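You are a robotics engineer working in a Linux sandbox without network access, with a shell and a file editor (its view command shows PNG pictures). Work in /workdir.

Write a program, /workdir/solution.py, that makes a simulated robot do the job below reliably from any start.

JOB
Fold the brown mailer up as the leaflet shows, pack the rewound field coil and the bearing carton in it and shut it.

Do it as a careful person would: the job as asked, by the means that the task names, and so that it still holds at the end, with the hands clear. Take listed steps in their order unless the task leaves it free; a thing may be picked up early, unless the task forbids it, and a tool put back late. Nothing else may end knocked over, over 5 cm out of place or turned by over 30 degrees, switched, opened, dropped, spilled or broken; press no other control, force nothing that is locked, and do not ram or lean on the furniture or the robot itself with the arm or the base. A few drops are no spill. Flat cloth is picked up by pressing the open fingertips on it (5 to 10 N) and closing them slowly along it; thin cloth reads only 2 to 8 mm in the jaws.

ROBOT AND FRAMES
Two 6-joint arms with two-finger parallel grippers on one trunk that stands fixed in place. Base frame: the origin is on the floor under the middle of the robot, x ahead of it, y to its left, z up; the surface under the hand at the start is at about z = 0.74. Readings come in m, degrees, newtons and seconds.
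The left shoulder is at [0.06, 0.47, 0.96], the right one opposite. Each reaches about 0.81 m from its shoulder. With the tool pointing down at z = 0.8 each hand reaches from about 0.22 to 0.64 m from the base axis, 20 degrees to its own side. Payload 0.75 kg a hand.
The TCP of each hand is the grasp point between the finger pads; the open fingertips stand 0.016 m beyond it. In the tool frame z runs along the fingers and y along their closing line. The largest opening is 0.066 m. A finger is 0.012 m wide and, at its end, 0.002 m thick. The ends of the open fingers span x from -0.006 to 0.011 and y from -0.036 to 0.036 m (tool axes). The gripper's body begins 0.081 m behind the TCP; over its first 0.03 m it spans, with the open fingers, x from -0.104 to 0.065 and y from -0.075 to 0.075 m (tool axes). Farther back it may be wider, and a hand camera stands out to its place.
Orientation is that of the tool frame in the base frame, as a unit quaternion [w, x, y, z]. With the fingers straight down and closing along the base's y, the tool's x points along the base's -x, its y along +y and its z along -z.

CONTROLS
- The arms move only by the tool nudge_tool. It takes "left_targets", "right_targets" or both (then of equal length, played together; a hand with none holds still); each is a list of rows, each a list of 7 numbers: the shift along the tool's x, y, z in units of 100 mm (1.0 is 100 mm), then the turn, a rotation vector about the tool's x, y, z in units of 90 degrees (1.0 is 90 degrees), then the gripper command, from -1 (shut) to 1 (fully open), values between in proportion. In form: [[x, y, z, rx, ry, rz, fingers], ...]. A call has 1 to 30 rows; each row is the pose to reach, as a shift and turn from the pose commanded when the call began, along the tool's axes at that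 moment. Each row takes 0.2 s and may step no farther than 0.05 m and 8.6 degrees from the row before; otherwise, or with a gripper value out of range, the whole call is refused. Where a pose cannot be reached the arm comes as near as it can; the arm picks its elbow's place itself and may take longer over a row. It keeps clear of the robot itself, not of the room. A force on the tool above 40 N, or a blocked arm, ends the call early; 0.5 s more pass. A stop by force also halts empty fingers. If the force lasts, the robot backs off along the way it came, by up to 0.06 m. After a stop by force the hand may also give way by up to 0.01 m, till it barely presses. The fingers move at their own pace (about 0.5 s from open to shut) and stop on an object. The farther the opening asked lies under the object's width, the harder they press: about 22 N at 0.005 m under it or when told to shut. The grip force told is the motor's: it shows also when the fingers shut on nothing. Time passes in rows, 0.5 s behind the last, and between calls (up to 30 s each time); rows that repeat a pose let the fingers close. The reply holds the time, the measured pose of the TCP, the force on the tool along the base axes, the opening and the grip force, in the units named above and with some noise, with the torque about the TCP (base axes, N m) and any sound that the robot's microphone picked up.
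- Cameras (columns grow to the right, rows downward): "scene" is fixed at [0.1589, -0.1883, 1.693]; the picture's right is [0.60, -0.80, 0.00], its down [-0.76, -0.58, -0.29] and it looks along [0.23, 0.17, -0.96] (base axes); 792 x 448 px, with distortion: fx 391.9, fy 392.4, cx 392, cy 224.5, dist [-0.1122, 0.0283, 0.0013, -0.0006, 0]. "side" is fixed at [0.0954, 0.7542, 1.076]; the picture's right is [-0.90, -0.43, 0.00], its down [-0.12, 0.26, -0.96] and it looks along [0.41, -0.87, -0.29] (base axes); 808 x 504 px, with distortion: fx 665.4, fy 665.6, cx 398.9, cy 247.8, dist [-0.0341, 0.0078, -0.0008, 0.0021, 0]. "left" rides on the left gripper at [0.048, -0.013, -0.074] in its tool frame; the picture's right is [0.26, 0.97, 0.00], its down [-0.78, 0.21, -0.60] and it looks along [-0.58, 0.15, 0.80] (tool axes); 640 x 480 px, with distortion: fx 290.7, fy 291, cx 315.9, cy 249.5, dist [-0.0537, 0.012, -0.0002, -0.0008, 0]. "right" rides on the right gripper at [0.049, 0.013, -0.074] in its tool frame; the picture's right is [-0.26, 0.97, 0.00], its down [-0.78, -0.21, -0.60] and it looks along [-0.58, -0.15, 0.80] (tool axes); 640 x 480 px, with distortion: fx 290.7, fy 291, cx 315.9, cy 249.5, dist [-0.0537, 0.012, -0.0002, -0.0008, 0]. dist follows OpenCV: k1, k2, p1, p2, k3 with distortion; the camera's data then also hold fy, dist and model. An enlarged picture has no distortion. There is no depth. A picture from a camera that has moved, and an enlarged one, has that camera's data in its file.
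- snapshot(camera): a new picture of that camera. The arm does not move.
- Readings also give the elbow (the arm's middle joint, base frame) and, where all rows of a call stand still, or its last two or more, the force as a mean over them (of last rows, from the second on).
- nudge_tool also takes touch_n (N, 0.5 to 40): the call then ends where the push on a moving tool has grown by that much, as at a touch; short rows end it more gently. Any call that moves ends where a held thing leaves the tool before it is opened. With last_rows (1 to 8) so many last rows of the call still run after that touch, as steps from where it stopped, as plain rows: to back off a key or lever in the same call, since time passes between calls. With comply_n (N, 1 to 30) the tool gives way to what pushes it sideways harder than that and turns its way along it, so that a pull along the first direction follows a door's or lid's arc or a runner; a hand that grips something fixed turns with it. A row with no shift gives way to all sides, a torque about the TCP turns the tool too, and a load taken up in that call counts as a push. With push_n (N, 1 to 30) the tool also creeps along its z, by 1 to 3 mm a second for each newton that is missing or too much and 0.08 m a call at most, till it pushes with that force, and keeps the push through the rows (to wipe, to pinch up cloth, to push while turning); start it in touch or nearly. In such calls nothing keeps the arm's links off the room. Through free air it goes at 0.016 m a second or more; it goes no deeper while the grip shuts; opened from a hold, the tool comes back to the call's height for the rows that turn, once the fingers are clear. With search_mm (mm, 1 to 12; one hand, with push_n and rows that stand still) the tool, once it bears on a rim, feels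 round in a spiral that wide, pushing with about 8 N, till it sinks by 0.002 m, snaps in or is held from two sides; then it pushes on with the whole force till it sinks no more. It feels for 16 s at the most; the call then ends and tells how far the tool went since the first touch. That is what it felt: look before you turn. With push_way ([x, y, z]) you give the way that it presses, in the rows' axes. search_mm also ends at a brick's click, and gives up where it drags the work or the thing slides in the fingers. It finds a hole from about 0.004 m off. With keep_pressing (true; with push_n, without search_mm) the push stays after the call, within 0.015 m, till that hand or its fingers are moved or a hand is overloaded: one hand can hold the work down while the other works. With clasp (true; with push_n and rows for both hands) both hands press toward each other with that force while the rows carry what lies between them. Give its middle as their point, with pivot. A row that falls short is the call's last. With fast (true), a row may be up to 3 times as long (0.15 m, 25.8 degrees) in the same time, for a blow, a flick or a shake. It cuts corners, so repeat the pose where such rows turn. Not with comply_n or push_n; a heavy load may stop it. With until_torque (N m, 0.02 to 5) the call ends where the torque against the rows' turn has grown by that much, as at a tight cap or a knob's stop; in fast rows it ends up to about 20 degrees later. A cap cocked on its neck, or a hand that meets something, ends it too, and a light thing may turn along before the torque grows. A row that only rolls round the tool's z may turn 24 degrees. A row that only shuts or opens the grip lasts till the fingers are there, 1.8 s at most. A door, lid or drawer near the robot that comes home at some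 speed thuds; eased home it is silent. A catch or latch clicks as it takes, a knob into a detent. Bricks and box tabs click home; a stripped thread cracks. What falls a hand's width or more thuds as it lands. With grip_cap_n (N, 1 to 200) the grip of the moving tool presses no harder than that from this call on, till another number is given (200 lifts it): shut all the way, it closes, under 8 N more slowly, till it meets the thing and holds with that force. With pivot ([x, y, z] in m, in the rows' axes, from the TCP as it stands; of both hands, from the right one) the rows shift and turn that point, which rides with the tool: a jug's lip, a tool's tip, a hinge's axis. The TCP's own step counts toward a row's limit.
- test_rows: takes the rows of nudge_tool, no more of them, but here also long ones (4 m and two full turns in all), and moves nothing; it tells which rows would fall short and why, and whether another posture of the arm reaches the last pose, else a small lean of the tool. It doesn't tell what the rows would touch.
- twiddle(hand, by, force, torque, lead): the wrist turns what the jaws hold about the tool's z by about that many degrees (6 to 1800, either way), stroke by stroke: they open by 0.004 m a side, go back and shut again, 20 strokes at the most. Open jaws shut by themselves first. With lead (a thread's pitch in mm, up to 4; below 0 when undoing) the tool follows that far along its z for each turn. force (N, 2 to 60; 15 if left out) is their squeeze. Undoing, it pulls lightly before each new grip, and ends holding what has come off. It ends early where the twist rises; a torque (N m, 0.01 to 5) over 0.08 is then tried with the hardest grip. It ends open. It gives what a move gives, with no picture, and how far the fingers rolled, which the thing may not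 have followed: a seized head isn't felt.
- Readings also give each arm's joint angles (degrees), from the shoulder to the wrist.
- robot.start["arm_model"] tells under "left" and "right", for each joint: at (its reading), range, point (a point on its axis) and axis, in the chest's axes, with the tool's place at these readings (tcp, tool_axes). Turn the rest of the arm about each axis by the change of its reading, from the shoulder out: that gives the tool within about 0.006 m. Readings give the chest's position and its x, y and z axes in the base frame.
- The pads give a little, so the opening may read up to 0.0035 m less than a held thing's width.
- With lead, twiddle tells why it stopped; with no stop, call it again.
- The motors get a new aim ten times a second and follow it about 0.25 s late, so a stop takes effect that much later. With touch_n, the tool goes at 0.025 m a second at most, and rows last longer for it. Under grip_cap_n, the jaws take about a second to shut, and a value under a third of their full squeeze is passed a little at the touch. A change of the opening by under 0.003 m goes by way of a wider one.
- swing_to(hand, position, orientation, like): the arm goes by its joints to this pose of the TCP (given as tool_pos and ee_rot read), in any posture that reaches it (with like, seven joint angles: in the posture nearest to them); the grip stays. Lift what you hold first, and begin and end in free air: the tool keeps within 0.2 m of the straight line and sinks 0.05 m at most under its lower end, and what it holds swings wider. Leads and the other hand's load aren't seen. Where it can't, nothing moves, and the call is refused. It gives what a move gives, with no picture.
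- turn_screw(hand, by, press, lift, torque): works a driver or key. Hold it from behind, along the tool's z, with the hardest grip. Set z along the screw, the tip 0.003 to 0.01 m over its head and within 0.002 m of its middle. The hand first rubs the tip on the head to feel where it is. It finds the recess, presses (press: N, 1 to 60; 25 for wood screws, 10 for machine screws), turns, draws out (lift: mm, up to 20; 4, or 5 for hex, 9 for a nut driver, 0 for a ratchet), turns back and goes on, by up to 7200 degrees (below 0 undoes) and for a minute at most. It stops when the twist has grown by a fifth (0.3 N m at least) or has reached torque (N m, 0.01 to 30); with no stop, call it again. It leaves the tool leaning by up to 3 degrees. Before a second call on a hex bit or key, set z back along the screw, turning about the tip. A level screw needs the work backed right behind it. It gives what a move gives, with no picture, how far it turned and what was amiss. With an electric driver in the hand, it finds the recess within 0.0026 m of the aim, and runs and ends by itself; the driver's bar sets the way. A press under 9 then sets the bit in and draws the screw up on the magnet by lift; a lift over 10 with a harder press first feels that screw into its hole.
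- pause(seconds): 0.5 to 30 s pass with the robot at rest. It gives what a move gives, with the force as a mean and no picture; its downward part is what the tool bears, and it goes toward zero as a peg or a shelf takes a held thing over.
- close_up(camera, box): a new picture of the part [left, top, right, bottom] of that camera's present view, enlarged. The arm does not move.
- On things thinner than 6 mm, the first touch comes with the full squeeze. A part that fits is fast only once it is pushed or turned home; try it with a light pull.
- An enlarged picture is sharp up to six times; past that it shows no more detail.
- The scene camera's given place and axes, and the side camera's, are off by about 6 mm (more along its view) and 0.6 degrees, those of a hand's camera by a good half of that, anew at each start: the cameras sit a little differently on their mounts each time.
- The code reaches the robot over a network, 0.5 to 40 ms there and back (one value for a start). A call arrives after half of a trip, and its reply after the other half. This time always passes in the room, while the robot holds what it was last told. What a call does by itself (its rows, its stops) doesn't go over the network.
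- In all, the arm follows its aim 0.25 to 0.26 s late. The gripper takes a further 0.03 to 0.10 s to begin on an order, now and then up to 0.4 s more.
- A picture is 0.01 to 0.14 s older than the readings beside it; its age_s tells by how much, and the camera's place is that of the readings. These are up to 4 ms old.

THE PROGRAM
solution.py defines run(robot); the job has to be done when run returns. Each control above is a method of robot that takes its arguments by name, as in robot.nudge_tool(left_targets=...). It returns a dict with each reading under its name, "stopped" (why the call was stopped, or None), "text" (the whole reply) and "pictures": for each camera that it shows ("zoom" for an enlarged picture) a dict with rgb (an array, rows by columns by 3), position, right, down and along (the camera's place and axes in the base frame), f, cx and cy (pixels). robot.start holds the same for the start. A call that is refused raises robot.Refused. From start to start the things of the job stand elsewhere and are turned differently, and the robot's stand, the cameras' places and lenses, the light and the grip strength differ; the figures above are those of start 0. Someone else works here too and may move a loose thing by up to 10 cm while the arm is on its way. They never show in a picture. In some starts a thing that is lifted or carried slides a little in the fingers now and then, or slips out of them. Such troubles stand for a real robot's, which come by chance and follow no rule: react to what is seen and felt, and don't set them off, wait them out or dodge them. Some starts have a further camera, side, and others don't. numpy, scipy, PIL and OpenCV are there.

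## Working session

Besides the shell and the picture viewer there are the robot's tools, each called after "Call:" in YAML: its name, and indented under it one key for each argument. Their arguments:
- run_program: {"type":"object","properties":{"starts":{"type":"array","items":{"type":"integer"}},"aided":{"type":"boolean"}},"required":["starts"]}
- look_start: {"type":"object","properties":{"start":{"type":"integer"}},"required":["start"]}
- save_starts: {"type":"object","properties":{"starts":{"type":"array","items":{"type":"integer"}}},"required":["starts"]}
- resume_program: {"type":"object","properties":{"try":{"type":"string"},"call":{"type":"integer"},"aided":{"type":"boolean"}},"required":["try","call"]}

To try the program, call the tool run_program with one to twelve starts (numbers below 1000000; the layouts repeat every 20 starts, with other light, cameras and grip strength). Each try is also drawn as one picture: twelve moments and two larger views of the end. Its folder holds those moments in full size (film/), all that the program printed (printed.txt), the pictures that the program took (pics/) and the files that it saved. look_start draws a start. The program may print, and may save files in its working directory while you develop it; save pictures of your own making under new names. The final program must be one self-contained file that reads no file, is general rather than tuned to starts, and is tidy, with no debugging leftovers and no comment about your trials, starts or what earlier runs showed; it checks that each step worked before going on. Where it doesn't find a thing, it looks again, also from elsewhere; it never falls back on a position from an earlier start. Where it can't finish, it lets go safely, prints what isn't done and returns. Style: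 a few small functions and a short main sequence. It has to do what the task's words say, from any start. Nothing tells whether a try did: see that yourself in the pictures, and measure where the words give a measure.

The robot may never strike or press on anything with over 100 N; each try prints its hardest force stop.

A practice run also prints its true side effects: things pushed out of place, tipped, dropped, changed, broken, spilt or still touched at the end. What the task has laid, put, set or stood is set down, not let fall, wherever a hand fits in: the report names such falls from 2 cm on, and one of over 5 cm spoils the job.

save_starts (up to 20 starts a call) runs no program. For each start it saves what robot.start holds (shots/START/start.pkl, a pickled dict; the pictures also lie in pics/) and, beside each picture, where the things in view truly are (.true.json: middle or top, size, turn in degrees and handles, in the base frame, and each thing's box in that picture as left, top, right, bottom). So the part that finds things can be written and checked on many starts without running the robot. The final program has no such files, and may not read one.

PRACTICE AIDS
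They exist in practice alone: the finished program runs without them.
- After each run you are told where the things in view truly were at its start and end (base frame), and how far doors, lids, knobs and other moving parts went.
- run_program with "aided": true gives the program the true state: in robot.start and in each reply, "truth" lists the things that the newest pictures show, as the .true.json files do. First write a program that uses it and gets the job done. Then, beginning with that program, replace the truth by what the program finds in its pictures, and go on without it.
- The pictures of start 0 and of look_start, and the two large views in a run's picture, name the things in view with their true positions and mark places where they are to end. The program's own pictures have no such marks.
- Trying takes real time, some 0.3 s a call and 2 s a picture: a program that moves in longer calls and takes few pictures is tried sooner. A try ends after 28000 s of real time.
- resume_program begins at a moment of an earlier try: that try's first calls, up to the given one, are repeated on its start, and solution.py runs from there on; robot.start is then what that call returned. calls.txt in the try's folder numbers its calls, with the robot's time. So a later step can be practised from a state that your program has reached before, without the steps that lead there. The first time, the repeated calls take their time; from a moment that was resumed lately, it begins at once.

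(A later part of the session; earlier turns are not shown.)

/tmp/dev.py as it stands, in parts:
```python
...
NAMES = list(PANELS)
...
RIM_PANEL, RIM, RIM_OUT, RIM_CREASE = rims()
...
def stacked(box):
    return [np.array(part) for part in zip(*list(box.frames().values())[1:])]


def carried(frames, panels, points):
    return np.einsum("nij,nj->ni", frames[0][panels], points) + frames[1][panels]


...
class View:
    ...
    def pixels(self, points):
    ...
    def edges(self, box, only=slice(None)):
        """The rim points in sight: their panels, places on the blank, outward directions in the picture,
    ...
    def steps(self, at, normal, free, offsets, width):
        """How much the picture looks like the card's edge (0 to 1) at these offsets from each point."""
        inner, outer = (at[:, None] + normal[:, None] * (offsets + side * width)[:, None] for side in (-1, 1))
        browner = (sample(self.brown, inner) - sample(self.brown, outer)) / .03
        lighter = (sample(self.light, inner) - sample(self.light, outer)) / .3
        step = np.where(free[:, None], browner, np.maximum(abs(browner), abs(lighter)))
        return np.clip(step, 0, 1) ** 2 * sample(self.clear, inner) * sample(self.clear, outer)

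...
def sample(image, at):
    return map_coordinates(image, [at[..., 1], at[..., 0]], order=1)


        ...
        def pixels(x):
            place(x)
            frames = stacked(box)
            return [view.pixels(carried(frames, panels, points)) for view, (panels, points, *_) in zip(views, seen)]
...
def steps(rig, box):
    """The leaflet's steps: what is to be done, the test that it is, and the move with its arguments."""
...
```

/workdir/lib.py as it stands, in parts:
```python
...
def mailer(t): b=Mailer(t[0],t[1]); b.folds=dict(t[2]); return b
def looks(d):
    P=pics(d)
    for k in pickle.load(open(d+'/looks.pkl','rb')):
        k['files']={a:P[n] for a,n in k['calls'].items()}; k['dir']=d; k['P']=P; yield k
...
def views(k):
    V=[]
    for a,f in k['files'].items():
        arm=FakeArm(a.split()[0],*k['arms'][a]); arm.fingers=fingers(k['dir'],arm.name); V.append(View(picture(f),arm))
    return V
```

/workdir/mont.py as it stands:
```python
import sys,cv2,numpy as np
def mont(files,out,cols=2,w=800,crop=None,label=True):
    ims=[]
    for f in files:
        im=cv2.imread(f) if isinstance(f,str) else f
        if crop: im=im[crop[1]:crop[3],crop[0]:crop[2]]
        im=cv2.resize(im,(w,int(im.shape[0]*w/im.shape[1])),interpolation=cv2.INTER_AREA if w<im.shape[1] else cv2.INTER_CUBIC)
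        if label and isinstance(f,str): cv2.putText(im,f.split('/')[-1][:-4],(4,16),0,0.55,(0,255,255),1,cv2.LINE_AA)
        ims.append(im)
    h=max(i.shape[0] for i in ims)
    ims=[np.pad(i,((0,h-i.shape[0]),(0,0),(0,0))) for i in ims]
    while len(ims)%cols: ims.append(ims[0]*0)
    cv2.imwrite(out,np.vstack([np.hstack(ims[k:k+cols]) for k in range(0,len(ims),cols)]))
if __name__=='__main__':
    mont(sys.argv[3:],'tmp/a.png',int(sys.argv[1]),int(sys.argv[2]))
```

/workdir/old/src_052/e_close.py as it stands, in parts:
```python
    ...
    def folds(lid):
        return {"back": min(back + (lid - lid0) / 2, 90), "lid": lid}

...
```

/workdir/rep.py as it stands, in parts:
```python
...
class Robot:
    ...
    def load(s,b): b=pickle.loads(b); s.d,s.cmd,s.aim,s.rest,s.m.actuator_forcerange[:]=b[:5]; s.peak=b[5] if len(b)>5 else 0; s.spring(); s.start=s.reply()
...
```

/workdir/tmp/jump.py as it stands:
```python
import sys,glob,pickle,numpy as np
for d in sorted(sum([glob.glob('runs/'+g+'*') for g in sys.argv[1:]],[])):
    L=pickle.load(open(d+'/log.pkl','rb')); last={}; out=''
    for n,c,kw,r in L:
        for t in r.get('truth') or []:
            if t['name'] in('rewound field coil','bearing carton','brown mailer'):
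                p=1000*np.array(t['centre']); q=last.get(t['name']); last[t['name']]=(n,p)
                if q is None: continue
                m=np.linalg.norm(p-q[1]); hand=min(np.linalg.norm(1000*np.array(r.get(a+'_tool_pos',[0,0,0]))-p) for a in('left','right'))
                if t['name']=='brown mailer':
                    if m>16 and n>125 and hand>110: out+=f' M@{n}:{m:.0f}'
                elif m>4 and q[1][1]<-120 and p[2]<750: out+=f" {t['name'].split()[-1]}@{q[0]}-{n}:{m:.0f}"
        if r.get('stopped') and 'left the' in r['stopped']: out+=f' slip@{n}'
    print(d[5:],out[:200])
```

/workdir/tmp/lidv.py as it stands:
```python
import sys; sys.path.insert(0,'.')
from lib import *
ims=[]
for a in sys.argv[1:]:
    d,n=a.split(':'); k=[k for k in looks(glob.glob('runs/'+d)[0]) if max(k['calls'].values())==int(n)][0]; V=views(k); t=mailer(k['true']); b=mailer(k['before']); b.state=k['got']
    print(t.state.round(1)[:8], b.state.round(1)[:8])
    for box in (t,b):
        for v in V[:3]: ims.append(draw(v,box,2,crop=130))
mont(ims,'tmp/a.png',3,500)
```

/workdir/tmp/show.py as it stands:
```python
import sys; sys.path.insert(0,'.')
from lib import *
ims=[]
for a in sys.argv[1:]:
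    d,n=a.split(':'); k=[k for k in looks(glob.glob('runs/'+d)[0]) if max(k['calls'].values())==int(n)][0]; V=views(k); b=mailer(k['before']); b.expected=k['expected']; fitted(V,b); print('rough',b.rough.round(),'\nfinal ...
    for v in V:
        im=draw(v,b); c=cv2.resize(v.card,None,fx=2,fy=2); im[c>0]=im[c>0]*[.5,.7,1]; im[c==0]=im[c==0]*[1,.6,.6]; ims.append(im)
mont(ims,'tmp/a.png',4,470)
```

View /workdir/tmp/a.png

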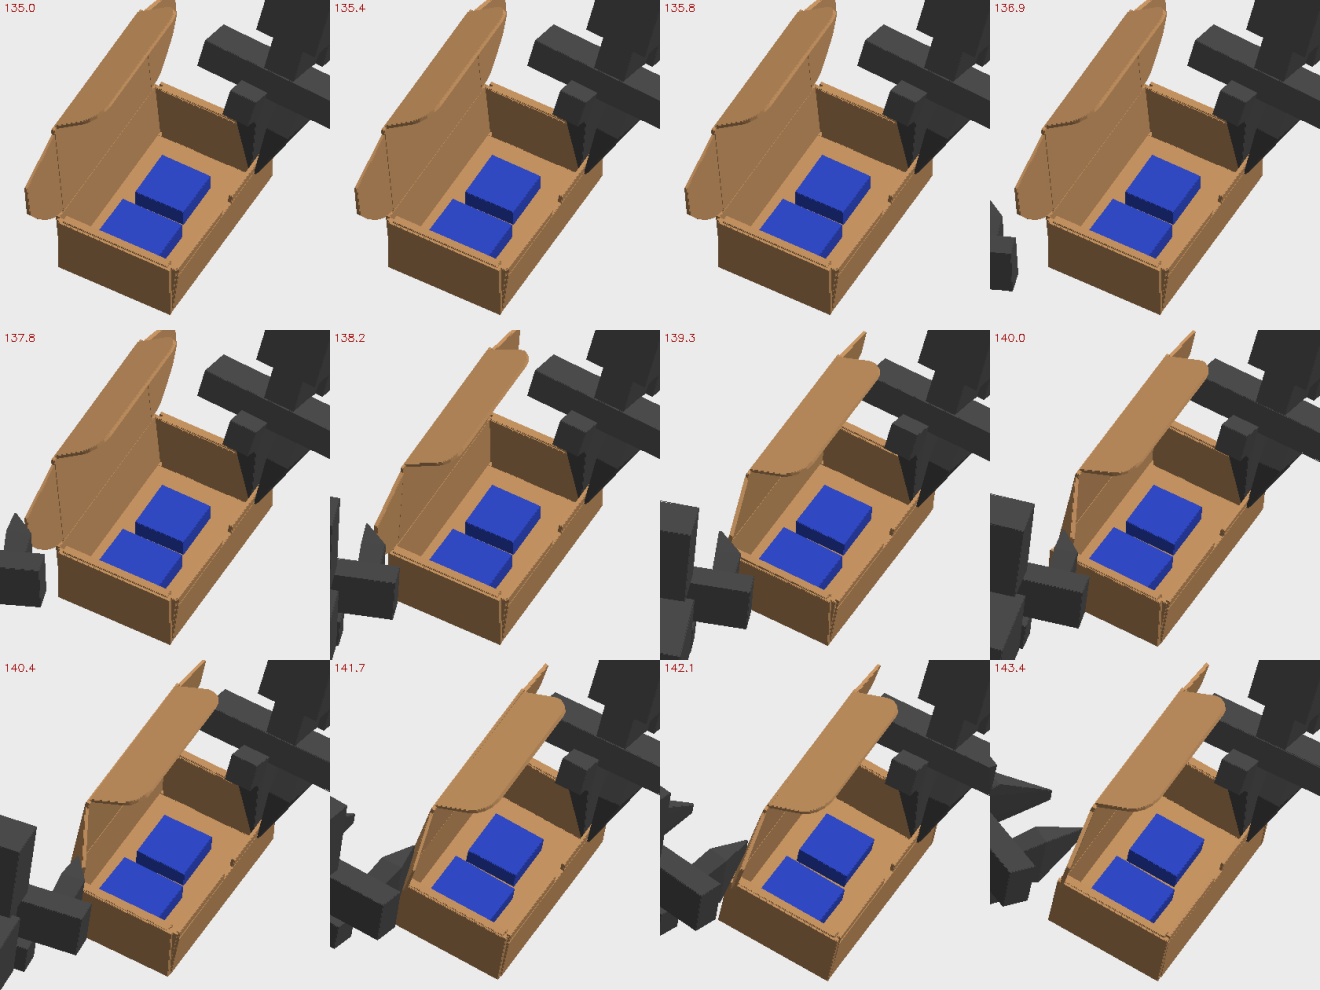

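```bash
cd /workdir && export OMP_NUM_THREADS=1 OPENBLAS_NUM_THREADS=1; sed -i "s/if max(k\['calls'\].values())==int(n)\]\[0\]/if k['calls'] and 0<=int(n)-max(k['calls'].values())<=2][-1]/" tmp/lidv.py tmp/show.py; python3 tmp/lidv.py 053_start37:611
```

```text
[342.7  29.4   3.5  84.4  90.6  91.2  87.7  89.5] [342.2  29.2   3.3  85.9  91.3  81.5  87.7  90.2]
```

View /workdir/tmp/a.png

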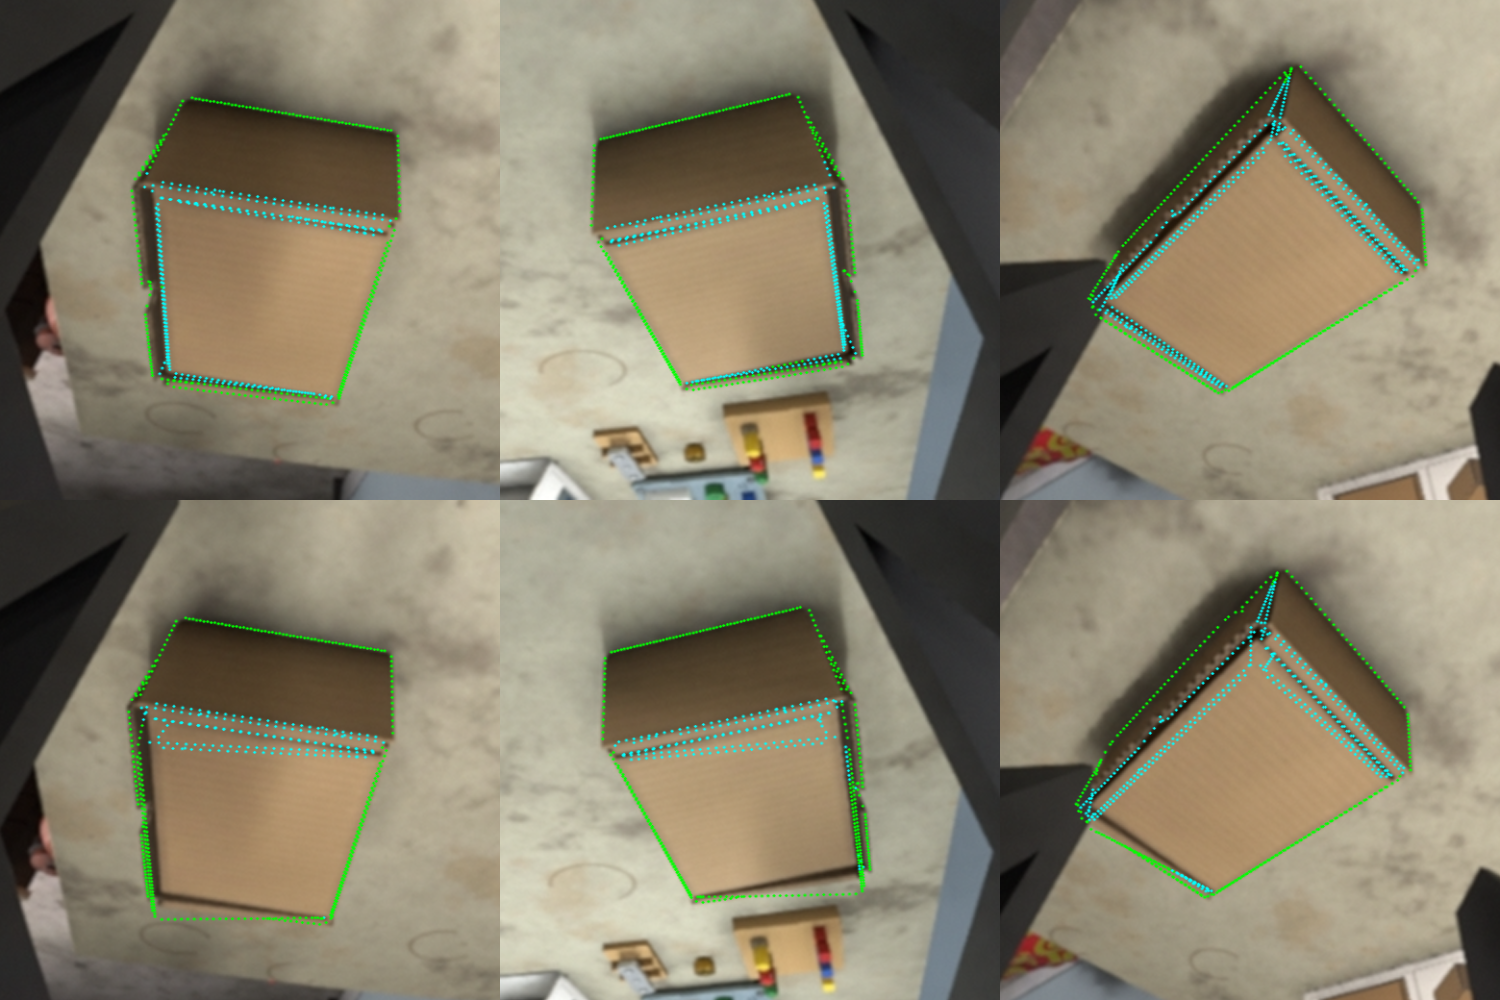

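```bash
cd /workdir && export OMP_NUM_THREADS=1 OPENBLAS_NUM_THREADS=1; cat > tmp/lide.py <<'E'
import sys; sys.path.insert(0,'.')
from lib import *
A=np.arange(72,100,2.)
print('    ',A.astype(int))
for d in sorted(glob.glob('runs/053_*')):
    K=[k for k in looks(d) if k['kind']=='look' and k['step']=='lid']
    for k in K[:2]:
        V=views(k); box=mailer(k['before']); box.state=k['got']; out=[]
        for angle in A:
            box.folds['lid']=angle; total=0
            for view in V:
                panels, points, normal, free = view.edges(box, RIM_PANEL == NAMES.index('lid'))
                at = view.pixels(carried(stacked(box), panels, points))
                total += (view.steps(at, normal, free, np.arange(-1, 2), 1.5).max(1) - .4 * sample(view.clear, at)).sum()
            out.append(total)
        print(d[-2:],int(k['true'][2]['lid']),np.int32(out))
E
python3 tmp/lide.py
```

```text
     [72 74 76 78 80 82 84 86 88 90 92 94 96 98]
21 91 [ 55  59  70  83 111 140 166 196 259 283 285 267 198 141]
27 91 [ 52  57  60  61  81 103 140 189 240 266 272 263 207 151]
27 91 [ 51  55  54  56  73  96 130 192 254 279 286 279 209 150]
30 91 [ 46  57  70  85 107 137 171 201 227 287 289 269 175 141]
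31 91 [ 67  72  80  94 118 154 180 207 264 286 289 250 188 143]
34 91 [ 45  58  63  76  98 122 156 205 259 283 285 237 198 172]
37 91 [ 55  58  71  80  89 106 133 173 257 282 276 254 180 139]
37 91 [ 50  63  71  72  88 106 133 206 267 281 284 251 177 135]
38 91 [ 62  65  76  91 115 144 176 206 273 290 292 259 200 158]
46 91 [ 55  71  94 107 119 132 153 201 244 284 289 256 201 156]
```

```bash
cd /workdir && export OMP_NUM_THREADS=1 OPENBLAS_NUM_THREADS=1; python3 tmp/wing.py 'runs/053_*' | cut -c1-160; for s in 21 30; do grep -E "^-- look .* (crease|wingL) " runs/053_start$s/lines.txt | sed 's/lfe=.*m\[/m[/' | cut -c1-150; done; for s in 27 46; do grep -E "^-- (look .* (sideR|coil) |spot)" runs/053_start$s/lines.txt | sed 's/lfe=.*m\[/m[/' | cut -c1-170; done;  grep -E "^-- look .* (sideL|sideR) " runs/053_start34/lines.txt | cut -c1-220
```

```text
21 L  | w 27 hinge u 49 lap 12 z118 | w 53 hinge u 49 lap 15 z116 | w 77 hinge u 52 lap 17 z117 | w105 hinge u 58 lap 17 z124 | w122 hinge u 57 lap 15 z120
21 R  | w 27 hinge u 48 lap 12 z118 | w 54 hinge u 48 lap 14 z117 | w 80 hinge u 52 lap 16 z120 | w104 hinge u 58 lap 14 z126 | w124 hinge u 57 lap 16 z122
27 L  | w 27 hinge u 49 lap 13 z118 | w 52 hinge u 48 lap 15 z117 | w 78 hinge u 53 lap 17 z120 | w106 hinge u 58 lap 15 z126 | w123 hinge u 58 lap 13 z120
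27 R  | w 26 hinge u 50 lap 10 z119 | w 52 hinge u 50 lap 12 z118 | w 77 hinge u 54 lap 14 z121 | w101 hinge u 60 lap 16 z126 | w123 hinge u 58 lap 17 z122
30 L  | w 27 hinge u 48 lap 13 z119 | w 50 hinge u 48 lap 14 z117 | w 76 hinge u 53 lap 18 z118 | w102 hinge u 56 lap 18 z125 | w121 hinge u 58 lap 14 z121
30 R  | w 25 hinge u 48 lap 11 z118 | w 51 hinge u 48 lap 13 z118 | w 80 hinge u 53 lap 15 z120 | w105 hinge u 58 lap 15 z126 | w123 hinge u 59 lap 14 z120
31 L  | w 24 hinge u 47 lap 14 z119 | w 47 hinge u 46 lap 16 z116 | w 78 hinge u 51 lap 17 z118 | w106 hinge u 59 lap 14 z125 | w124 hinge u 58 lap 14 z119
31 R  | w 26 hinge u 48 lap 11 z118 | w 53 hinge u 48 lap 12 z117 | w 78 hinge u 51 lap 15 z119 | w102 hinge u 57 lap 15 z124 | w119 hinge u 58 lap 15 z120
34 L  | w 27 hinge u 45 lap 13 z119 | w 51 hinge u 46 lap 15 z116 | w 76 hinge u 52 lap 16 z119 | w105 hinge u 57 lap 16 z124 | w122 hinge u 57 lap 14 z121
34 R  | w 23 hinge u 49 lap 10 z119 | w 53 hinge u 50 lap 11 z118 | w 79 hinge u 54 lap 13 z120 | w102 hinge u 60 lap 14 z125 | w124 hinge u 58 lap 16 z121
37 L  | w 24 hinge u 51 lap 12 z121 | w 51 hinge u 52 lap 13 z119 | w 76 hinge u 57 lap 16 z121 | w100 hinge u 62 lap 16 z128 | w119 hinge u 62 lap 15 z122
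37 R  | w 24 hinge u 51 lap 12 z119 | w 50 hinge u 51 lap 14 z118 | w 78 hinge u 55 lap 16 z121 | w102 hinge u 61 lap 18 z128 | w124 hinge u 61 lap 18 z123
38 L  | w 26 hinge u 58 lap 12 z120 | w 52 hinge u 57 lap 14 z120 | w 79 hinge u 61 lap 17 z123 | w106 hinge u 67 lap 13 z130 | w123 hinge u 67 lap 13 z125
38 R  | w 29 hinge u 60 lap 10 z120 | w 56 hinge u 58 lap 12 z121 | w 80 hinge u 63 lap 13 z125 | w103 hinge u 67 lap 16 z130 | w124 hinge u 67 lap 16 z125
46 L  | w 25 hinge u 48 lap 12 z119 | w 50 hinge u 47 lap 15 z117 | w 77 hinge u 54 lap 18 z119 | w105 hinge u 61 lap 14 z125 | w124 hinge u 59 lap 15 z121
46 R  | w 26 hinge u 50 lap 11 z119 | w 52 hinge u 49 lap 13 z118 | w 79 hinge u 53 lap 14 z121 | w101 hinge u 58 lap 15 z127 | w122 hinge u 58 lap 16 z122
-- look 501 crease (360,37,-3) F=86 B=88 L=4 T=54 m[0.79 0.91 0.89 0.89] ERR  coil[370  72] rton[368  11]
-- look 517 wingL (352,42,-1) F=86 B=88 L=4 T=54 m[0.84 0.9  0.86 0.88] ERR  coil[360  76] rton[360  14]
-- look 546 wingL (352,40,-1) F=86 B=90 T=54 m[0.87 0.89 0.91 0.84] ERR  coil[359  76] rton[360  13]
-- look 478 crease (360,45,-0) F=87 B=90 T=55 m[0.87 0.88 0.88 0.83] ERR li-7 ri-7 coil[371  80] rton[369  18]
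-- look 495 wingL (350,43,0) F=87 B=91 T=55 m[0.87 0.85 0.86 0.85] ERR li-7 ri-7 coil[360  77] rton[359  15]
-- look 525 wingL (350,41,1) F=86 B=91 T=55 m[0.9  0.86 0.9  0.83] ERR li-8 ri-7 coil[359  76] rton[357  12]
-- look 438 sideR (356,39,-1) F=89 B=86 m[0.88 0.86 0.9  0.87] ERR  coil[ 556 -233] rton[ 320 -243]
-- look 481 sideR (358,38,-1) F=89 B=89 m[0.81 0.87 0.9  0.88] ERR lt-7 rt-6 coil[ 555 -232] rton[ 319 -243]
-- look 497 coil (346,44,-1) F=89 B=89 m[0.78 0.88 0.89 0.86] ERR lt-7 rt-8 coil[ 556 -233] rton[ 319 -243]
-- spot [ 556. -233.] -36 true (array([ 555.16438155, -233.03212857,  748.        ]), np.float64(142.34691986414788), 499)
-- spot [ 556. -233.] -38 true (array([ 555.16438155, -233.03212857,  748.        ]), np.float64(142.34691986414788), 503)
-- look 522 coil (347,43,-1) F=89 B=89 m[0.81 0.87 0.89 0.85] ERR lt-7 rt-8 coil[355  70] rton[ 320 -243]
-- spot [ 320 -244] 36 true (array([ 320.223183  , -243.45485496,  748.        ]), np.float64(126.34691986414788), 524)
-- spot [ 320. -243.] -54 true (array([ 320.223183  , -243.45485496,  748.        ]), np.float64(126.34691986414788), 530)
-- look 338 sideR (357,44,0) F=87 B=88 m[0.86 0.71 0.72 0.74] ERR rt-6 coil[ 395 -286] rton[ 462 -205]
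-- look 380 sideR (360,47,0) F=89 B=90 m[0.88 0.82 0.76 0.75] ERR ri-6 coil[ 395 -286] rton[ 462 -206]
-- look 396 coil (349,43,0) F=89 B=90 m[0.87 0.8  0.79 0.75] ERR  coil[ 395 -286] rton[ 461 -206]
-- spot [ 395. -286.] 10 true (array([ 394.95748394, -287.09578776,  748.        ]), np.float64(-168.9587350919165), 398)
-- spot [ 394. -286.] 12 true (array([ 394.95748394, -287.09578776,  748.        ]), np.float64(-168.9587350919165), 401)
-- look 420 coil (349,43,0) F=89 B=90 m[0.86 0.82 0.78 0.73] ERR ri-6 coil[358  69] rton[ 461 -205]
-- spot [ 460. -206.] 4 true (array([ 459.8991302 , -206.04899522,  748.        ]), np.float64(5.0412649080835035), 422)
-- spot [ 460. -206.] 4 true (array([ 459.8991302 , -206.04899522,  748.        ]), np.float64(5.0412649080835035), 425)
-- look 299 sideL (354,40,-0) F=85 B=82 lfe=90 lbe=93 lo=46 lt=34 li=6 rfe=89 rbe=92 rt=12 ri=-8 m[0.75 0.87 0.87 0.86] ERR li-6 rt+10 ri-10 coil[ 524 -227] rton[ 351 -247]
-- look 341 sideL (358,39,-1) F=90 B=89 lfe=90 lbe=90 lo=90 lt=84 li=92 rfe=88 rbe=93 rt=12 ri=-8 m[0.85 0.91 0.88 0.91] ERR rt+10 ri-9 coil[ 523 -227] rton[ 351 -247]
-- look 367 sideR (360,39,-0) F=86 B=88 lfe=88 lbe=90 lo=90 lt=85 li=92 rfe=88 rbe=95 ro=47 rt=34 ri=9 m[0.88 0.81 0.84 0.92] ERR rt-7 ri+7 coil[ 525 -228] rton[ 352 -247]
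-- look 383 sideR (350,44,0) F=86 B=88 lfe=90 lbe=90 lo=90 lt=84 li=92 rfe=88 rbe=96 ro=47 rt=35 ri=8 m[0.87 0.8  0.89 0.91] ERR rt-7 ri+7 coil[ 526 -227] rton[ 351 -246]
-- look 425 sideR (353,45,1) F=88 B=90 lfe=90 lbe=90 lo=91 lt=83 li=92 rfe=90 rbe=90 ro=89 rt=85 ri=91 m[0.87 0.9  0.91 0.91] ERR  coil[ 523 -227] rton[ 352 -247]
```

```bash
cd /workdir && export OMP_NUM_THREADS=1 OPENBLAS_NUM_THREADS=1; python3 tmp/jump.py 053 | cut -c1-150 | head -20; for s in 21 27 30 31 34 37 38 46; do echo -n "$s: "; grep -E "^(-- look .* (warm|front) |##)" runs/053_start$s/lines.txt | sed -E 's/^-- look [0-9]+ (warm|front) (\([^)]*\))( F=-?[0-9]+)?.*/\2\3/; s/^##.*/STOP/' | tr '\n' ' '; echo; done; sed -n '/^6[0-9] /p' runs/053_start21/lines.txt | cut -c1-130
```

```text
053_start21 
053_start27 
053_start30  carton@436-437:4
053_start31  M@276:36
053_start34  M@281:36
053_start37 
053_start38 
053_start46  M@252:38
21: (314,44,15) (330,40,-12) (362,55,-36) STOP (338,67,-38) F=5 (362,57,-39) F=5 STOP (339,76,-39) F=6 (361,57,-40) F=7 (364,55,-41) F=88 
27: (315,42,14) (328,43,-10) (357,56,-33) (361,59,-40) STOP (347,71,-39) F=3 (360,58,-39) F=4 STOP (347,68,-39) F=3 (361,59,-39) F=4 (369,50,-40) F=16 (359,58,-41) F=15 (360,57,-41) F=88 
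30: (340,72,7) (338,48,-16) (357,56,-34) (361,59,-40) (369,51,-41) F=14 (362,59,-41) F=14 (363,57,-42) F=87 
31: (327,67,18) (333,42,-8) (359,52,-32) (361,59,-40) (370,49,-41) F=13 (359,59,-40) F=13 (361,58,-41) F=87 
34: (346,58,21) (336,42,-5) (355,53,-31) (363,59,-40) STOP (336,79,-40) F=7 (361,58,-40) F=7 (364,55,-42) F=87 
37: (337,43,-8) (356,55,-34) (362,60,-41) STOP (355,65,-41) (358,62,-41) F=15 (360,60,-42) F=89 
38: (325,74,-17) (355,62,-37) STOP (336,75,-37) F=3 (361,57,-39) F=4 (371,47,-40) F=16 (360,59,-41) F=17 (362,57,-42) F=86 
46: (338,24,-11) (364,54,-36) (369,49,-37) F=16 (363,60,-39) F=16 (365,57,-40) F=87 
61 t122 L6 tip(-81,1,7.0) e(-0.5,0.8,-0.8) op66.1 | 
62 t123 L3 tip(-82,2,3.1) e(-0.8,1.9,1.2) op65.4 | at=(358,55,0,h-36,t0)
63 t129 L2 tip(-81,2,2.9) e(-0.3,1.7,1.1) op63.1 | 
64 t130 L2 tip(-81,2,2.9) e(-0.3,1.7,1.1) op63.1 | 
65 t131 L2 tip(-84,1,2.7) e(-4.1,1.1,1.7) op57.3 | 
66 t132 L1 tip(-82,1,6.0) e(-5.4,0.4,1.5) op54.7 | F=6
67 t134 L2 tip(-78,1,11.9) e(-3.9,0.3,1.2) op53.1 | F=19 ro=1 at=(359,52,0,h-37,t0)
68 t135 L2 tip(-75,1,13.0) e(-5.3,0.1,-2.1) op44.6 | F=5 at=(361,50,1,h-38,t0) !stopped in row 2 (left hand): the force on the too
69 t136 L2 tip(-73,-1,12.0) e(1.4,-1.5,4.3) op0.2 | 
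```

```bash
cd /workdir && export OMP_NUM_THREADS=1 OPENBLAS_NUM_THREADS=1; cat > tmp/sf.py <<'E'
import sys,pickle,glob,re,numpy as np
for d in sorted(glob.glob(sys.argv[1])):
    L=pickle.load(open(d+'/log.pkl','rb'))
    for i,(n,c,kw,r) in enumerate(L):
        if kw.get('grip_cap_n')==12:
            out=''
            for m,c2,k2,r2 in L[i-4:i+5]:
                if 'left_contact_force' not in r2: continue
                F=[t['now'] for t in r2.get('truth',[]) if t['name']=='brown mailer front wall']
                f=np.array(r2['left_contact_force']); out+=f" | {np.linalg.norm(f):2.0f}({f[2]:2.0f}) o{r2['left_opening']*1000:2.0f} F{F[0] if F else -1:2.0f}"+('!' if r2['stopped'] else '')
                if r2['stopped'] or c2=='pause': break
            print(d[-2:],n,out)
E
python3 tmp/sf.py 'runs/053_*'; python3 tmp/sf.py 'runs/052_*'
```

```text
21 66  | 16(16) o65 F 0 | 13(12) o63 F 0 | 13(12) o63 F 0 | 29(28) o57 F 0 | 37(33) o55 F 6 | 30(24) o53 F19 | 10(-1) o45 F 5!
21 102  | 15(15) o65 F 5 | 12(12) o61 F 5 | 12(12) o61 F 5 | 30(29) o60 F 5 | 32(29) o57 F12 | 28(24) o56 F26 |  2( 1) o61 F 7!
27 78  | 15(14) o66 F 0 | 11(11) o61 F 0 | 13(12) o61 F 0 | 28(28) o57 F 0 | 33(30) o56 F 7 | 28(24) o56 F20 |  6(-0) o58 F 4!
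27 114  | 17(15) o65 F 4 | 12(12) o60 F 4 | 11(11) o60 F 4 | 29(28) o58 F 4 | 31(29) o56 F10 |  4( 3) o61 F 4!
27 151  | 15(13) o65 F 4 | 10(10) o60 F 4 | 12(11) o60 F 4 | 29(29) o57 F 3 | 34(31) o56 F10 | 29(24) o55 F24 | 27(23) o50 F35 | 24(22) o50 F35
30 79  | 14(12) o66 F 0 |  9( 9) o60 F 0 |  9( 9) o60 F 0 | 26(26) o60 F 0 | 29(26) o58 F 7 | 25(20) o58 F21 | 22(20) o51 F32 | 21(20) o51 F32
31 78  | 15(15) o65 F 0 | 11(11) o60 F 0 | 12(12) o60 F 0 | 29(28) o58 F 0 | 33(30) o57 F 7 | 30(25) o56 F21 | 30(25) o55 F34 | 28(24) o55 F34
34 79  | 11(11) o66 F 0 | 10(10) o61 F 0 | 11(10) o61 F 0 | 29(28) o57 F 0 | 36(32) o56 F 7 | 32(26) o55 F21 | 10( 4) o56 F 8!
37 68  | 10( 9) o58 F 0 | 11( 9) o55 F 0 | 11(10) o55 F 0 | 33(29) o55 F 0 | 36(31) o54 F 7 |  7( 0) o61 F 0!
37 93  | 16(13) o65 F 0 | 12(12) o58 F 0 | 12(12) o58 F 0 | 26(26) o58 F 0 | 28(26) o57 F 7 | 25(22) o56 F21 | 30(25) o56 F35 | 29(25) o56 F35
38 54  | 12(11) o65 F 0 |  9( 8) o56 F 0 |  8( 8) o56 F 0 | 26(25) o56 F 0 | 32(29) o56 F 7 | 30(25) o55 F20 |  9( 5) o60 F 4!
38 91  | 16(13) o66 F 4 | 11(10) o57 F 4 | 10(10) o57 F 4 | 31(30) o57 F 3 | 34(30) o56 F10 | 27(23) o56 F23 | 28(23) o54 F37 | 28(22) o50 F35
46 54  | 15(14) o65 F 0 | 13(12) o60 F 0 | 13(13) o60 F 0 | 29(29) o57 F 0 | 34(31) o56 F 7 | 30(25) o56 F21 | 30(25) o54 F34 | 27(24) o54 F34
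20 78  | 20(16) o64 F 0 | 15(14) o60 F 0 | 15(14) o60 F 0 | 27(27) o60 F 0 | 30(28) o59 F 7 | 26(22) o58 F20 | 29(24) o56 F33 | 27(23) o50 F42 |  8( 2) o31 F18
22 77  | 14(13) o65 F 0 |  9( 9) o58 F 0 |  9( 9) o58 F 0 | 29(29) o57 F 0 | 34(30) o57 F 7 | 28(23) o56 F20 | 30(24) o55 F32 |  7(-2) o60 F11!
23 65  | 16(15) o66 F 0 | 12(11) o56 F 0 | 11(10) o56 F 0 | 28(28) o57 F 0 | 33(30) o56 F 7 | 27(24) o55 F20 | 29(24) o55 F32 |  9( 6) o64 F11!
25 77  | 16(14) o65 F 0 | 10(10) o61 F 0 | 11(11) o61 F 0 | 24(24) o61 F 0 | 27(25) o58 F 6 | 23(20) o57 F20 |  6( 5) o19 F 3 | 14( 3) o 0 F 3 | 14( 3) o 6 F 3
25 96  | 16(14) o65 F 3 | 10(10) o59 F 3 | 10(10) o59 F 3 | 26(26) o59 F 3 | 28(27) o58 F10 | 28(24) o57 F23 | 24(23) o54 F35 |  9(-1) o56 F13!
26 65  | 15(14) o65 F 0 | 11(10) o60 F 0 | 12(11) o60 F 0 | 26(25) o58 F 0 | 31(28) o57 F 7 | 27(24) o57 F20 | 26(24) o56 F33 |  8( 7) o65 F11!
29 77  | 15(13) o65 F 0 | 10( 8) o58 F 0 | 12(11) o58 F 0 | 26(26) o58 F 0 | 31(29) o57 F 8 | 27(23) o56 F20 | 29(24) o56 F33 | 11( 2) o56 F14!
35 65  | 14(13) o65 F 0 | 11(11) o59 F 0 | 10(10) o59 F 0 | 26(26) o59 F 0 | 32(30) o59 F 7 | 28(23) o58 F20 | 28(24) o58 F34 | 12( 4) o59 F13!
36 80  | 13(13) o65 F 0 |  9( 8) o59 F 0 | 10( 9) o59 F 0 | 25(25) o59 F 0 | 27(25) o57 F 6 | 25(21) o57 F20 | 22(20) o52 F31 |  4( 4) o17 F 9 | 17( 3) o 0 F 9
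```

```bash
cd /workdir; python3 - <<'E'
import pickle,glob,numpy as np
for d in sorted(glob.glob('runs/0[2-5]*/log.pkl')):
    try: L=pickle.load(open(d,'rb'))
    except Exception: continue
    for i,(n,c,kw,r) in enumerate(L):
        if 4<kw.get('grip_cap_n',0)<100 and d<'runs/051':
            out=''
            for m,c2,k2,r2 in L[i-1:i+5]:
                if 'left_contact_force' not in r2: continue
                F=[t['now'] for t in r2.get('truth',[]) if t['name']=='brown mailer front wall']
                f=np.array(r2['left_contact_force']); out+=f" | {np.linalg.norm(f):2.0f}({f[2]:2.0f}) o{r2['left_opening']*1000:2.0f} g{r2['left_grip_force']:.0f} F{F[0] if F else -1:2.0f}"+('!' if r2['stopped'] else '')
                if r2['stopped'] or c2=='pause': break
            print(d[5:16],kw['grip_cap_n'],out)
E
```

```text
020_start0/ 7  | 15(14) o66 g0 F 0 | 13(13) o65 g6 F 0 | 13( 8) o65 g6 F 0 |  6( 5) o48 g0 F 0
021_start0/ 7  |  9( 9) o59 g3 F 0 | 13( 6) o58 g6 F 0 | 13( 6) o58 g6 F 0
021_start0/ 14  | 21(21) o64 g3 F 0 | 18(14) o64 g12 F 0 | 17(13) o64 g12 F 0
021_start0/ 10  | 15(15) o57 g5 F 0 |  8( 2) o36 g0 F 0!
021_start0/ 10  | 22(22) o52 g3 F 0 | 29(26) o49 g11 F27 | 28(26) o49 g10 F27
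022_start0/ 12  | 26(26) o54 g2 F 0 | 32(28) o51 g11 F 5 | 32(28) o50 g10 F35 |  7(-5) o57 g0 F12 |  9(-3) o57 g0 F12
022_start0/ 12  | 22(20) o63 g3 F-1 | 17(12) o62 g11 F-1 |  8( 8) o 4 g0 F12 |  9(-6) o 0 g16 F-1
023_start0/ 12  | 20(18) o59 g3 F-1 | 18(12) o58 g11 F-1 | 16( 9) o58 g11 F-1 | 16( 9) o58 g11 F-1
025_start0/ 12  | 24(22) o56 g6 F 0 | 30(28) o52 g10 F 6 | 32(28) o51 g10 F37 | 11(-3) o58 g0 F12 |  5(-5) o58 g0 F12
027_start0/ 12  | 25(24) o53 g3 F 0 | 28(26) o52 g11 F 6 | 30(26) o51 g10 F37 |  6( 5) o58 g0 F11 |  5(-5) o58 g0 F11 |  9(-2) o66 g0 F-1
035_start0/ 5  | 13(13) o 8 g22 F89 |  8( 8) o 9 g6 F89 |  9( 8) o 9 g6 F89 |  6( 6) o 9 g4 F89 |  8( 7) o 9 g4 F89 |  7(-7) o30 g0 F89
035_start0/ 5  |  8( 8) o 9 g6 F89 |  9( 8) o 9 g6 F89 |  6( 6) o 9 g4 F89 |  8( 7) o 9 g4 F89 |  7(-7) o30 g0 F89 |  7(-7) o30 g0 F89
035_start0/ 5  | 10(10) o 3 g22 F89 | 10(10) o 3 g22 F89 | 11(10) o 3 g22 F89 |  9( 9) o 3 g22 F89 | 10(10) o 3 g22 F89 | 10(10) o 3 g23 F89
049_start1/ 12  | 29(27) o 1 g4 F 0 | 33(29) o 0 g25 F-0 |  6(-6) o 0 g25 F 0 |  9(-1) o66 g0 F-1
049_start1/ 12  | 23(23) o57 g4 F 0 | 30(28) o56 g10 F 7 | 32(28) o54 g8 F38 |  9(-3) o61 g0 F13 |  5(-5) o61 g0 F13 | 10(-1) o66 g0 F-1
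049_start16 12  | 20(19) o56 g3 F 0 | 27(26) o55 g9 F 7 | 27(26) o52 g9 F38 | 13(10) o57 g0 F14 |  5(-5) o59 g0 F14 |  8(-1) o66 g0 F-1
049_start2/ 12  | 22(22) o61 g2 F 0 | 26(26) o60 g10 F 8 | 24(22) o55 g8 F40 |  8( 2) o62 g0 F15 |  6(-5) o62 g0 F15 | 10(-1) o66 g0 F-1
049_start2/ 12  | 25(24) o52 g4 F15 | 30(28) o52 g13 F21 | 31(27) o51 g10 F52 |  8( 4) o57 g0 F21 |  6(-6) o58 g0 F21 | 10(-2) o66 g0 F-1
049_start4/ 12  | 23(22) o58 g4 F 0 | 31(28) o57 g11 F 7 | 27(26) o52 g10 F37 |  5( 5) o58 g0 F11 |  5(-5) o59 g0 F11 | 10(-1) o66 g0 F-1
050_start12 12  | 29(29) o58 g2 F 0 | 31(29) o58 g12 F 7 | 32(27) o55 g10 F44 | 10(-3) o62 g0 F16 |  5(-5) o62 g0 F16 |  9(-0) o66 g0 F16
050_start13 12  | 26(26) o59 g6 F 0 | 30(28) o58 g10 F 7 | 31(25) o56 g10 F45 | 16(-2) o62 g0 F17 |  5(-5) o62 g0 F17 | 10(-1) o65 g0 F-1
050_start4/ 12  | 27(27) o58 g3 F 0 | 32(29) o57 g12 F 7 | 11( 7) o65 g0 F13!
050_start8/ 12  | 27(26) o58 g4 F 0 | 31(28) o57 g11 F 7 | 33(25) o53 g10 F43 |  7( 0) o59 g0 F16 |  5(-5) o60 g0 F16 |  9(-0) o66 g0 F-1
```

```bash
cd /workdir && ls old; for v in old/src_05*; do echo $v; sed -n '/^def start_front/,/^def /p' $v/d_ops.py | grep -E "rig\.|tilt" ; done | head -50; python3 - <<'E'
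import pickle,glob,numpy as np
np.set_printoptions(precision=2,suppress=True,linewidth=190)
for d in ['runs/050_start13','runs/053_start37']:
    L=pickle.load(open(d+'/log.pkl','rb'))
    i=[i for i,(n,c,kw,r) in enumerate(L) if kw.get('grip_cap_n')==12][0]
    for n,c,kw,r in L[i-1:i+2]: print(d,n,np.array(kw['left_targets'])[:,:6]*[100,100,100,90,90,90],r['left_contact_force'],r['left_torque'],r['stopped'])
E
```

```text
ctl.py
e0.py
e1.py
e2.py
e3.py
jl.py
lib0.py
src_024
src_047
src_048
src_050
src_051
src_052
src_053
z_steps_023.py
old/src_050
    arm = rig.left
    def at(tilt, press=0, height=0, grip=0):
        pose = box.pose(arm, (-48, 0, CARD + height), 90, 0, -tilt, grip or arm.opening, 1, -press * Z)
        couple = moment(180, tilt + 3) if tilt > 0 else -press * 30
    rig.swing({arm: at(-2.1, 0, 50, OPEN)})
    rig.reach(arm, at(-2.1, 0, 25, OPEN), at(-2.1, 0, 6, OPEN), step=12, within=1.4)
    rig.move(arm, at(-2.1, 10, 3, OPEN), at(-2.1, 10, 0, OPEN), rest=True)
    rig.jaws(arm, 0, grip_cap_n=4)
    rig.move(arm, at(-3.6, 20), rest=True)
    rig.move(arm, at(3, 20), grip_cap_n=12)
        rig.move(arm, *[at(tilt, 15) for tilt in np.linspace(9, 38, 6)])
        rig.move(arm, loose, loose, grip_cap_n=200)
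old/src_051
    arm = rig.left
    def at(tilt, press=0, height=0, grip=0):
        pose = box.pose(arm, (-48, 0, CARD + height), 90, 0, -tilt, grip or arm.opening, 1, -press * Z)
        couple = moment(180, tilt + 3) if tilt > 0 else -press * 30
    rig.swing({arm: at(-2.1, 0, 50, OPEN)})
    rig.reach(arm, at(-2.1, 0, 25, OPEN), at(-2.1, 0, 6, OPEN), step=12, within=1.4)
    rig.move(arm, at(-2.1, 10, 3, OPEN), at(-2.1, 10, 0, OPEN), rest=True)
    rig.jaws(arm, 0, grip_cap_n=4)
    rig.move(arm, at(-3.6, 20), rest=True)
    rig.move(arm, at(3, 20), grip_cap_n=12)
        rig.move(arm, *[at(tilt, 15) for tilt in np.linspace(9, 38, 6)])
        rig.move(arm, loose, loose, grip_cap_n=200)
old/src_052
    arm = rig.left
    def at(tilt, press=0, height=0, grip=0):
        pose = box.pose(arm, (-48, 0, CARD + height), 90, 0, -tilt, grip or arm.opening, 1, -press * Z)
        couple = moment(180, tilt + 3) if tilt > 0 else -press * 30
    rig.swing({arm: at(-2.1, 0, 50, OPEN)})
    rig.reach(arm, at(-2.1, 0, 25, OPEN), at(-2.1, 0, 6, OPEN), step=12, within=1.4)
    rig.move(arm, at(-2.1, 10, 3, OPEN), at(-2.1, 10, 0, OPEN), rest=True)
    rig.jaws(arm, 0, grip_cap_n=4)
    rig.move(arm, at(-3.6, 20), rest=True)
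    rig.move(arm, at(3, 20), grip_cap_n=12)
    tilt, held = 3, arm.opening
    while tilt < 38 and 45 < arm.opening < held + 2.5:
        tilt += 12
        rig.move(arm, at(tilt - 6, 15), at(tilt, 15 - tilt / 20))
    rig.move(arm, at(tilt, 0, 1.5))
    rig.move(arm, *[at(tilt, 0, 2, min(arm.opening + 7, OPEN))] * 2, grip_cap_n=200)
old/src_053
    arm = rig.left
    def at(tilt, press=0, height=0, grip=0):
        pose = box.pose(arm, (-48, 0, CARD + height), 90, 0, -tilt, grip or arm.opening, 1, -press * Z)
        couple = moment(180, tilt + 3) if tilt > 0 else -press * 30
    rig.reach(arm, at(-2.1, 0, 25, OPEN), at(-2.1, 0, 6, OPEN), step=12, within=1.4)
    rig.move(arm, at(-2.1, 10, 3, OPEN), at(-2.1, 10, 0, OPEN), rest=True)
runs/050_start13 67 [[  0.65 -10.79  15.19   1.04   0.36  -0.26]
 [  0.5   -5.72   9.3    0.21   0.15  -0.31]] [-2.4, 2.2, 25.9] [0.16, -0.23, 0.03] None
runs/050_start13 68 [[ 0.79 -0.54  2.2   7.52 -0.62 -0.25]] [-5.9, 8.8, 28.3] [-0.39, -0.85, 0.02] None
runs/050_start13 69 [[  1.16   7.55  -7.47   4.75  -0.28   0.26]
 [  2.44  10.98  -9.59  10.15  -0.55   0.32]
 [  3.81  14.63 -11.29  15.53  -0.77   0.32]
 [  5.15  18.34 -12.54  20.91  -0.99   0.25]
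 [  6.35  22.03 -13.34  26.31  -1.2    0.09]
 [  7.29  25.64 -13.69  31.73  -1.32  -0.53]] [-11.8, 13.8, 25.2] [-0.15, -0.37, 0.11] None
runs/053_start37 67 [[ 2.37 -8.9  16.07  1.06  0.52  0.05]
 [ 1.35 -3.59  9.65  0.2   0.21 -0.24]] [-9.0, 11.8, 29.4] [-0.39, -0.61, 0.18] None
runs/053_start37 68 [[ 0.96 -0.46  2.87  7.52  0.45 -0.37]] [-9.3, 15.2, 31.2] [-0.37, -0.79, -0.02] None
runs/053_start37 69 [[  0.43   8.17  -7.69   5.64   0.48   0.2 ]
 [  1.35  12.4  -10.33  11.06   1.     0.22]] [3.3, -6.1, 0.4] [0.11, 0.14, 0.03] stopped in row 2 (left hand): the force on the tool passed its limit at 40 N (the readings are from after the stop); the commanded pose is now the measured one
```

```bash
cd /workdir && sed -n '/^7[4-9] /p;/^8[0-7] /p' runs/053_start31/lines.txt | cut -c1-130; sed -n '/^6[7-9] /p;/^7[0-9] /p' runs/053_start21/lines.txt | cut -c1-130
```

```text
74 t143 L3 tip(-82,1,2.7) e(-1.3,1.1,0.9) op64.9 | at=(361,59,0,h-40,t0)
75 t149 L2 tip(-81,1,2.5) e(0.2,0.6,0.7) op60.1 | at=(360,59,0,h-40,t0)
76 t150 L2 tip(-81,1,2.5) e(0.2,0.6,0.7) op60.1 | 
77 t151 L2 tip(-82,0,2.4) e(-3.8,0.4,1.3) op57.8 | 
78 t152 L1 tip(-82,0,5.4) e(-4.5,0.4,0.9) op56.8 | F=7
79 t154 L2 tip(-80,0,11.9) e(-4.4,0.3,1.0) op56.2 | F=21
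80 t155 L2 tip(-76,0,17.6) e(-3.4,-0.1,0.8) op55.3 | F=34 at=(361,58,0,h-40,t0)
81 t164 | at=(361,57,0,h-40,t0)
82 t165 L1 tip(-72,-0,17.7) e(0.3,-0.2,-0.1) op47.6 | F=31 at=(367,51,0,h-41,t0)
83 t166 L2 tip(-72,0,18.3) e(0.4,0.1,0.0) op54.3 | F=13 at=(370,49,1,h-41,t0)
84 t167 L4 tip(-61,11,92.5) e(-0.9,1.2,-5.8) op54.3 | at=(369,50,1,h-41,t0)
85 t169 L8 tip(-145,158,144.2) e(1.0,1.7,-0.2) op66.3 | 
67 t134 L2 tip(-78,1,11.9) e(-3.9,0.3,1.2) op53.1 | F=19 ro=1 at=(359,52,0,h-37,t0)
68 t135 L2 tip(-75,1,13.0) e(-5.3,0.1,-2.1) op44.6 | F=5 at=(361,50,1,h-38,t0) !stopped in row 2 (left hand): the force on the too
69 t136 L2 tip(-73,-1,12.0) e(1.4,-1.5,4.3) op0.2 | 
70 t137 L1 tip(-74,-2,7.9) e(2.2,-1.6,3.4) op0.2 | 
71 t138 L2 tip(-76,-0,6.3) e(3.2,-0.4,5.3) op0.2 | F=4 ro=0 at=(360,50,1,h-38,t0)
72 t139 L4 tip(-78,-2,8.4) e(2.9,-1.7,6.6) op65.8 | at=(334,67,1,h-38,t0)
73 t140 L3 tip(-78,-2,9.4) e(2.8,-1.6,4.6) op65.8 | F=5
74 t142 L6 tip(-79,-1,47.0) e(1.4,-0.7,3.6) op65.8 | 
75 t143 L6 tip(-117,139,133.3) e(0.9,-1.0,4.4) op65.8 | 
76 t144 L2 tip(-136,169,149.0) e(0.0,-0.9,4.6) op65.8 R2 tip(160,-239,146.2) e(1.0,1.2,1.7) op66.0 | 
79 t146 L7 tip(-163,37,266.3) e(-0.9,0.7,1.8) op65.8 R7 tip(-2,-186,266.2) e(-0.7,-0.2,1.6) op66.0 | 
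```

```bash
cd /workdir && sed -n '/== wingR/,$p' runs/053_start31/lines.txt | grep -v "^--" | cut -c1-150 | sed -E 's/ e\([^)]*\)//g' | sed -n '3,40p'
```

```text
540 t1129 R5 tip(24,-66,197.7) op36.1 | 
541 t1130 R2 tip(25,-67,197.7) op36.1 | 
542 t1132 R2 tip(26,-67,197.7) op1.9 | T=53
543 t1132 R2 tip(26,-67,197.7) op1.9 | at=(356,41,1,h1,t0)
544 t1134 R8 tip(-34,-68,167.0) op2.0 | L=27 T=54 at=(355,40,0,h2,t0)
545 t1138 R12 tip(-64,-68,119.1) op2.3 | L=49 T=65
546 t1139 L5 tip(21,81,172.9) op0.0 | L=50 T=64
547 t1141 L5 tip(16,1,110.0) op0.0 | 
548 t1142 L3 tip(12,-0,102.2) op0.0 | T=63
549 t1143 L5 tip(13,1,101.2) op0.0 R5 tip(-53,-65,100.5) op2.3 | L=52 T=91 at=(356,42,0,h2,t0)
550 t1145 L3 tip(14,3,98.2) op0.0 R3 tip(-42,-65,88.7) op1.8 | L=56 T=104 at=(360,43,0,h4,t0)
551 t1146 L1 tip(14,3,100.1) op0.0 R1 tip(-41,-66,92.3) op1.9 | L=54 at=(360,43,1,h4,t0)
552 t1147 L3 tip(10,3,92.9) op0.0 R3 tip(-42,-67,77.0) op2.7 | L=63 rw=104 at=(360,42,1,h4,t0)
553 t1148 L1 tip(10,2,91.4) op0.0 R1 tip(-43,-67,74.0) op2.3 | L=64
554 t1148 R2 tip(-50,-67,73.9) op2.0 | T=100 rw=103 at=(358,41,0,h3,t0)
555 t1150 R2 tip(-52,-66,75.3) op7.8 | F=83 L=65 T=99 rw=104 rt=82 ri=97 at=(358,42,0,h3,t0)
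556 t1150 L1 tip(7,1,90.2) op0.0 | rw=105
557 t1152 R4 tip(-50,-185,116.1) op8.2 | lw=91 rw=103 at=(357,41,0,h3,t0)
558 t1154 L6 tip(1,1,72.0) op0.0 | L=84 T=93
559 t1155 L3 tip(-0,2,65.3) op0.0 | L=91 T=88
560 t1170 | 
561 t1171 L2 tip(-2,2,66.1) op0.0 | 
562 t1172 L3 tip(-1,-1,147.2) op0.0 | 
563 t1179 L30 tip(-1,232,142.4) op65.7 R30 tip(-14,-271,145.3) op65.9 | 
564 t1180 L1 tip(-1,232,142.4) op65.7 R1 tip(-15,-270,145.7) op65.9 | 
567 t1182 L7 tip(-103,144,266.3) op65.7 R7 tip(-109,-133,265.2) op65.9 | 
570 t1184 L8 tip(-1,234,145.1) op65.7 R8 tip(-13,-271,145.5) op65.9 | 
== lid 570
```

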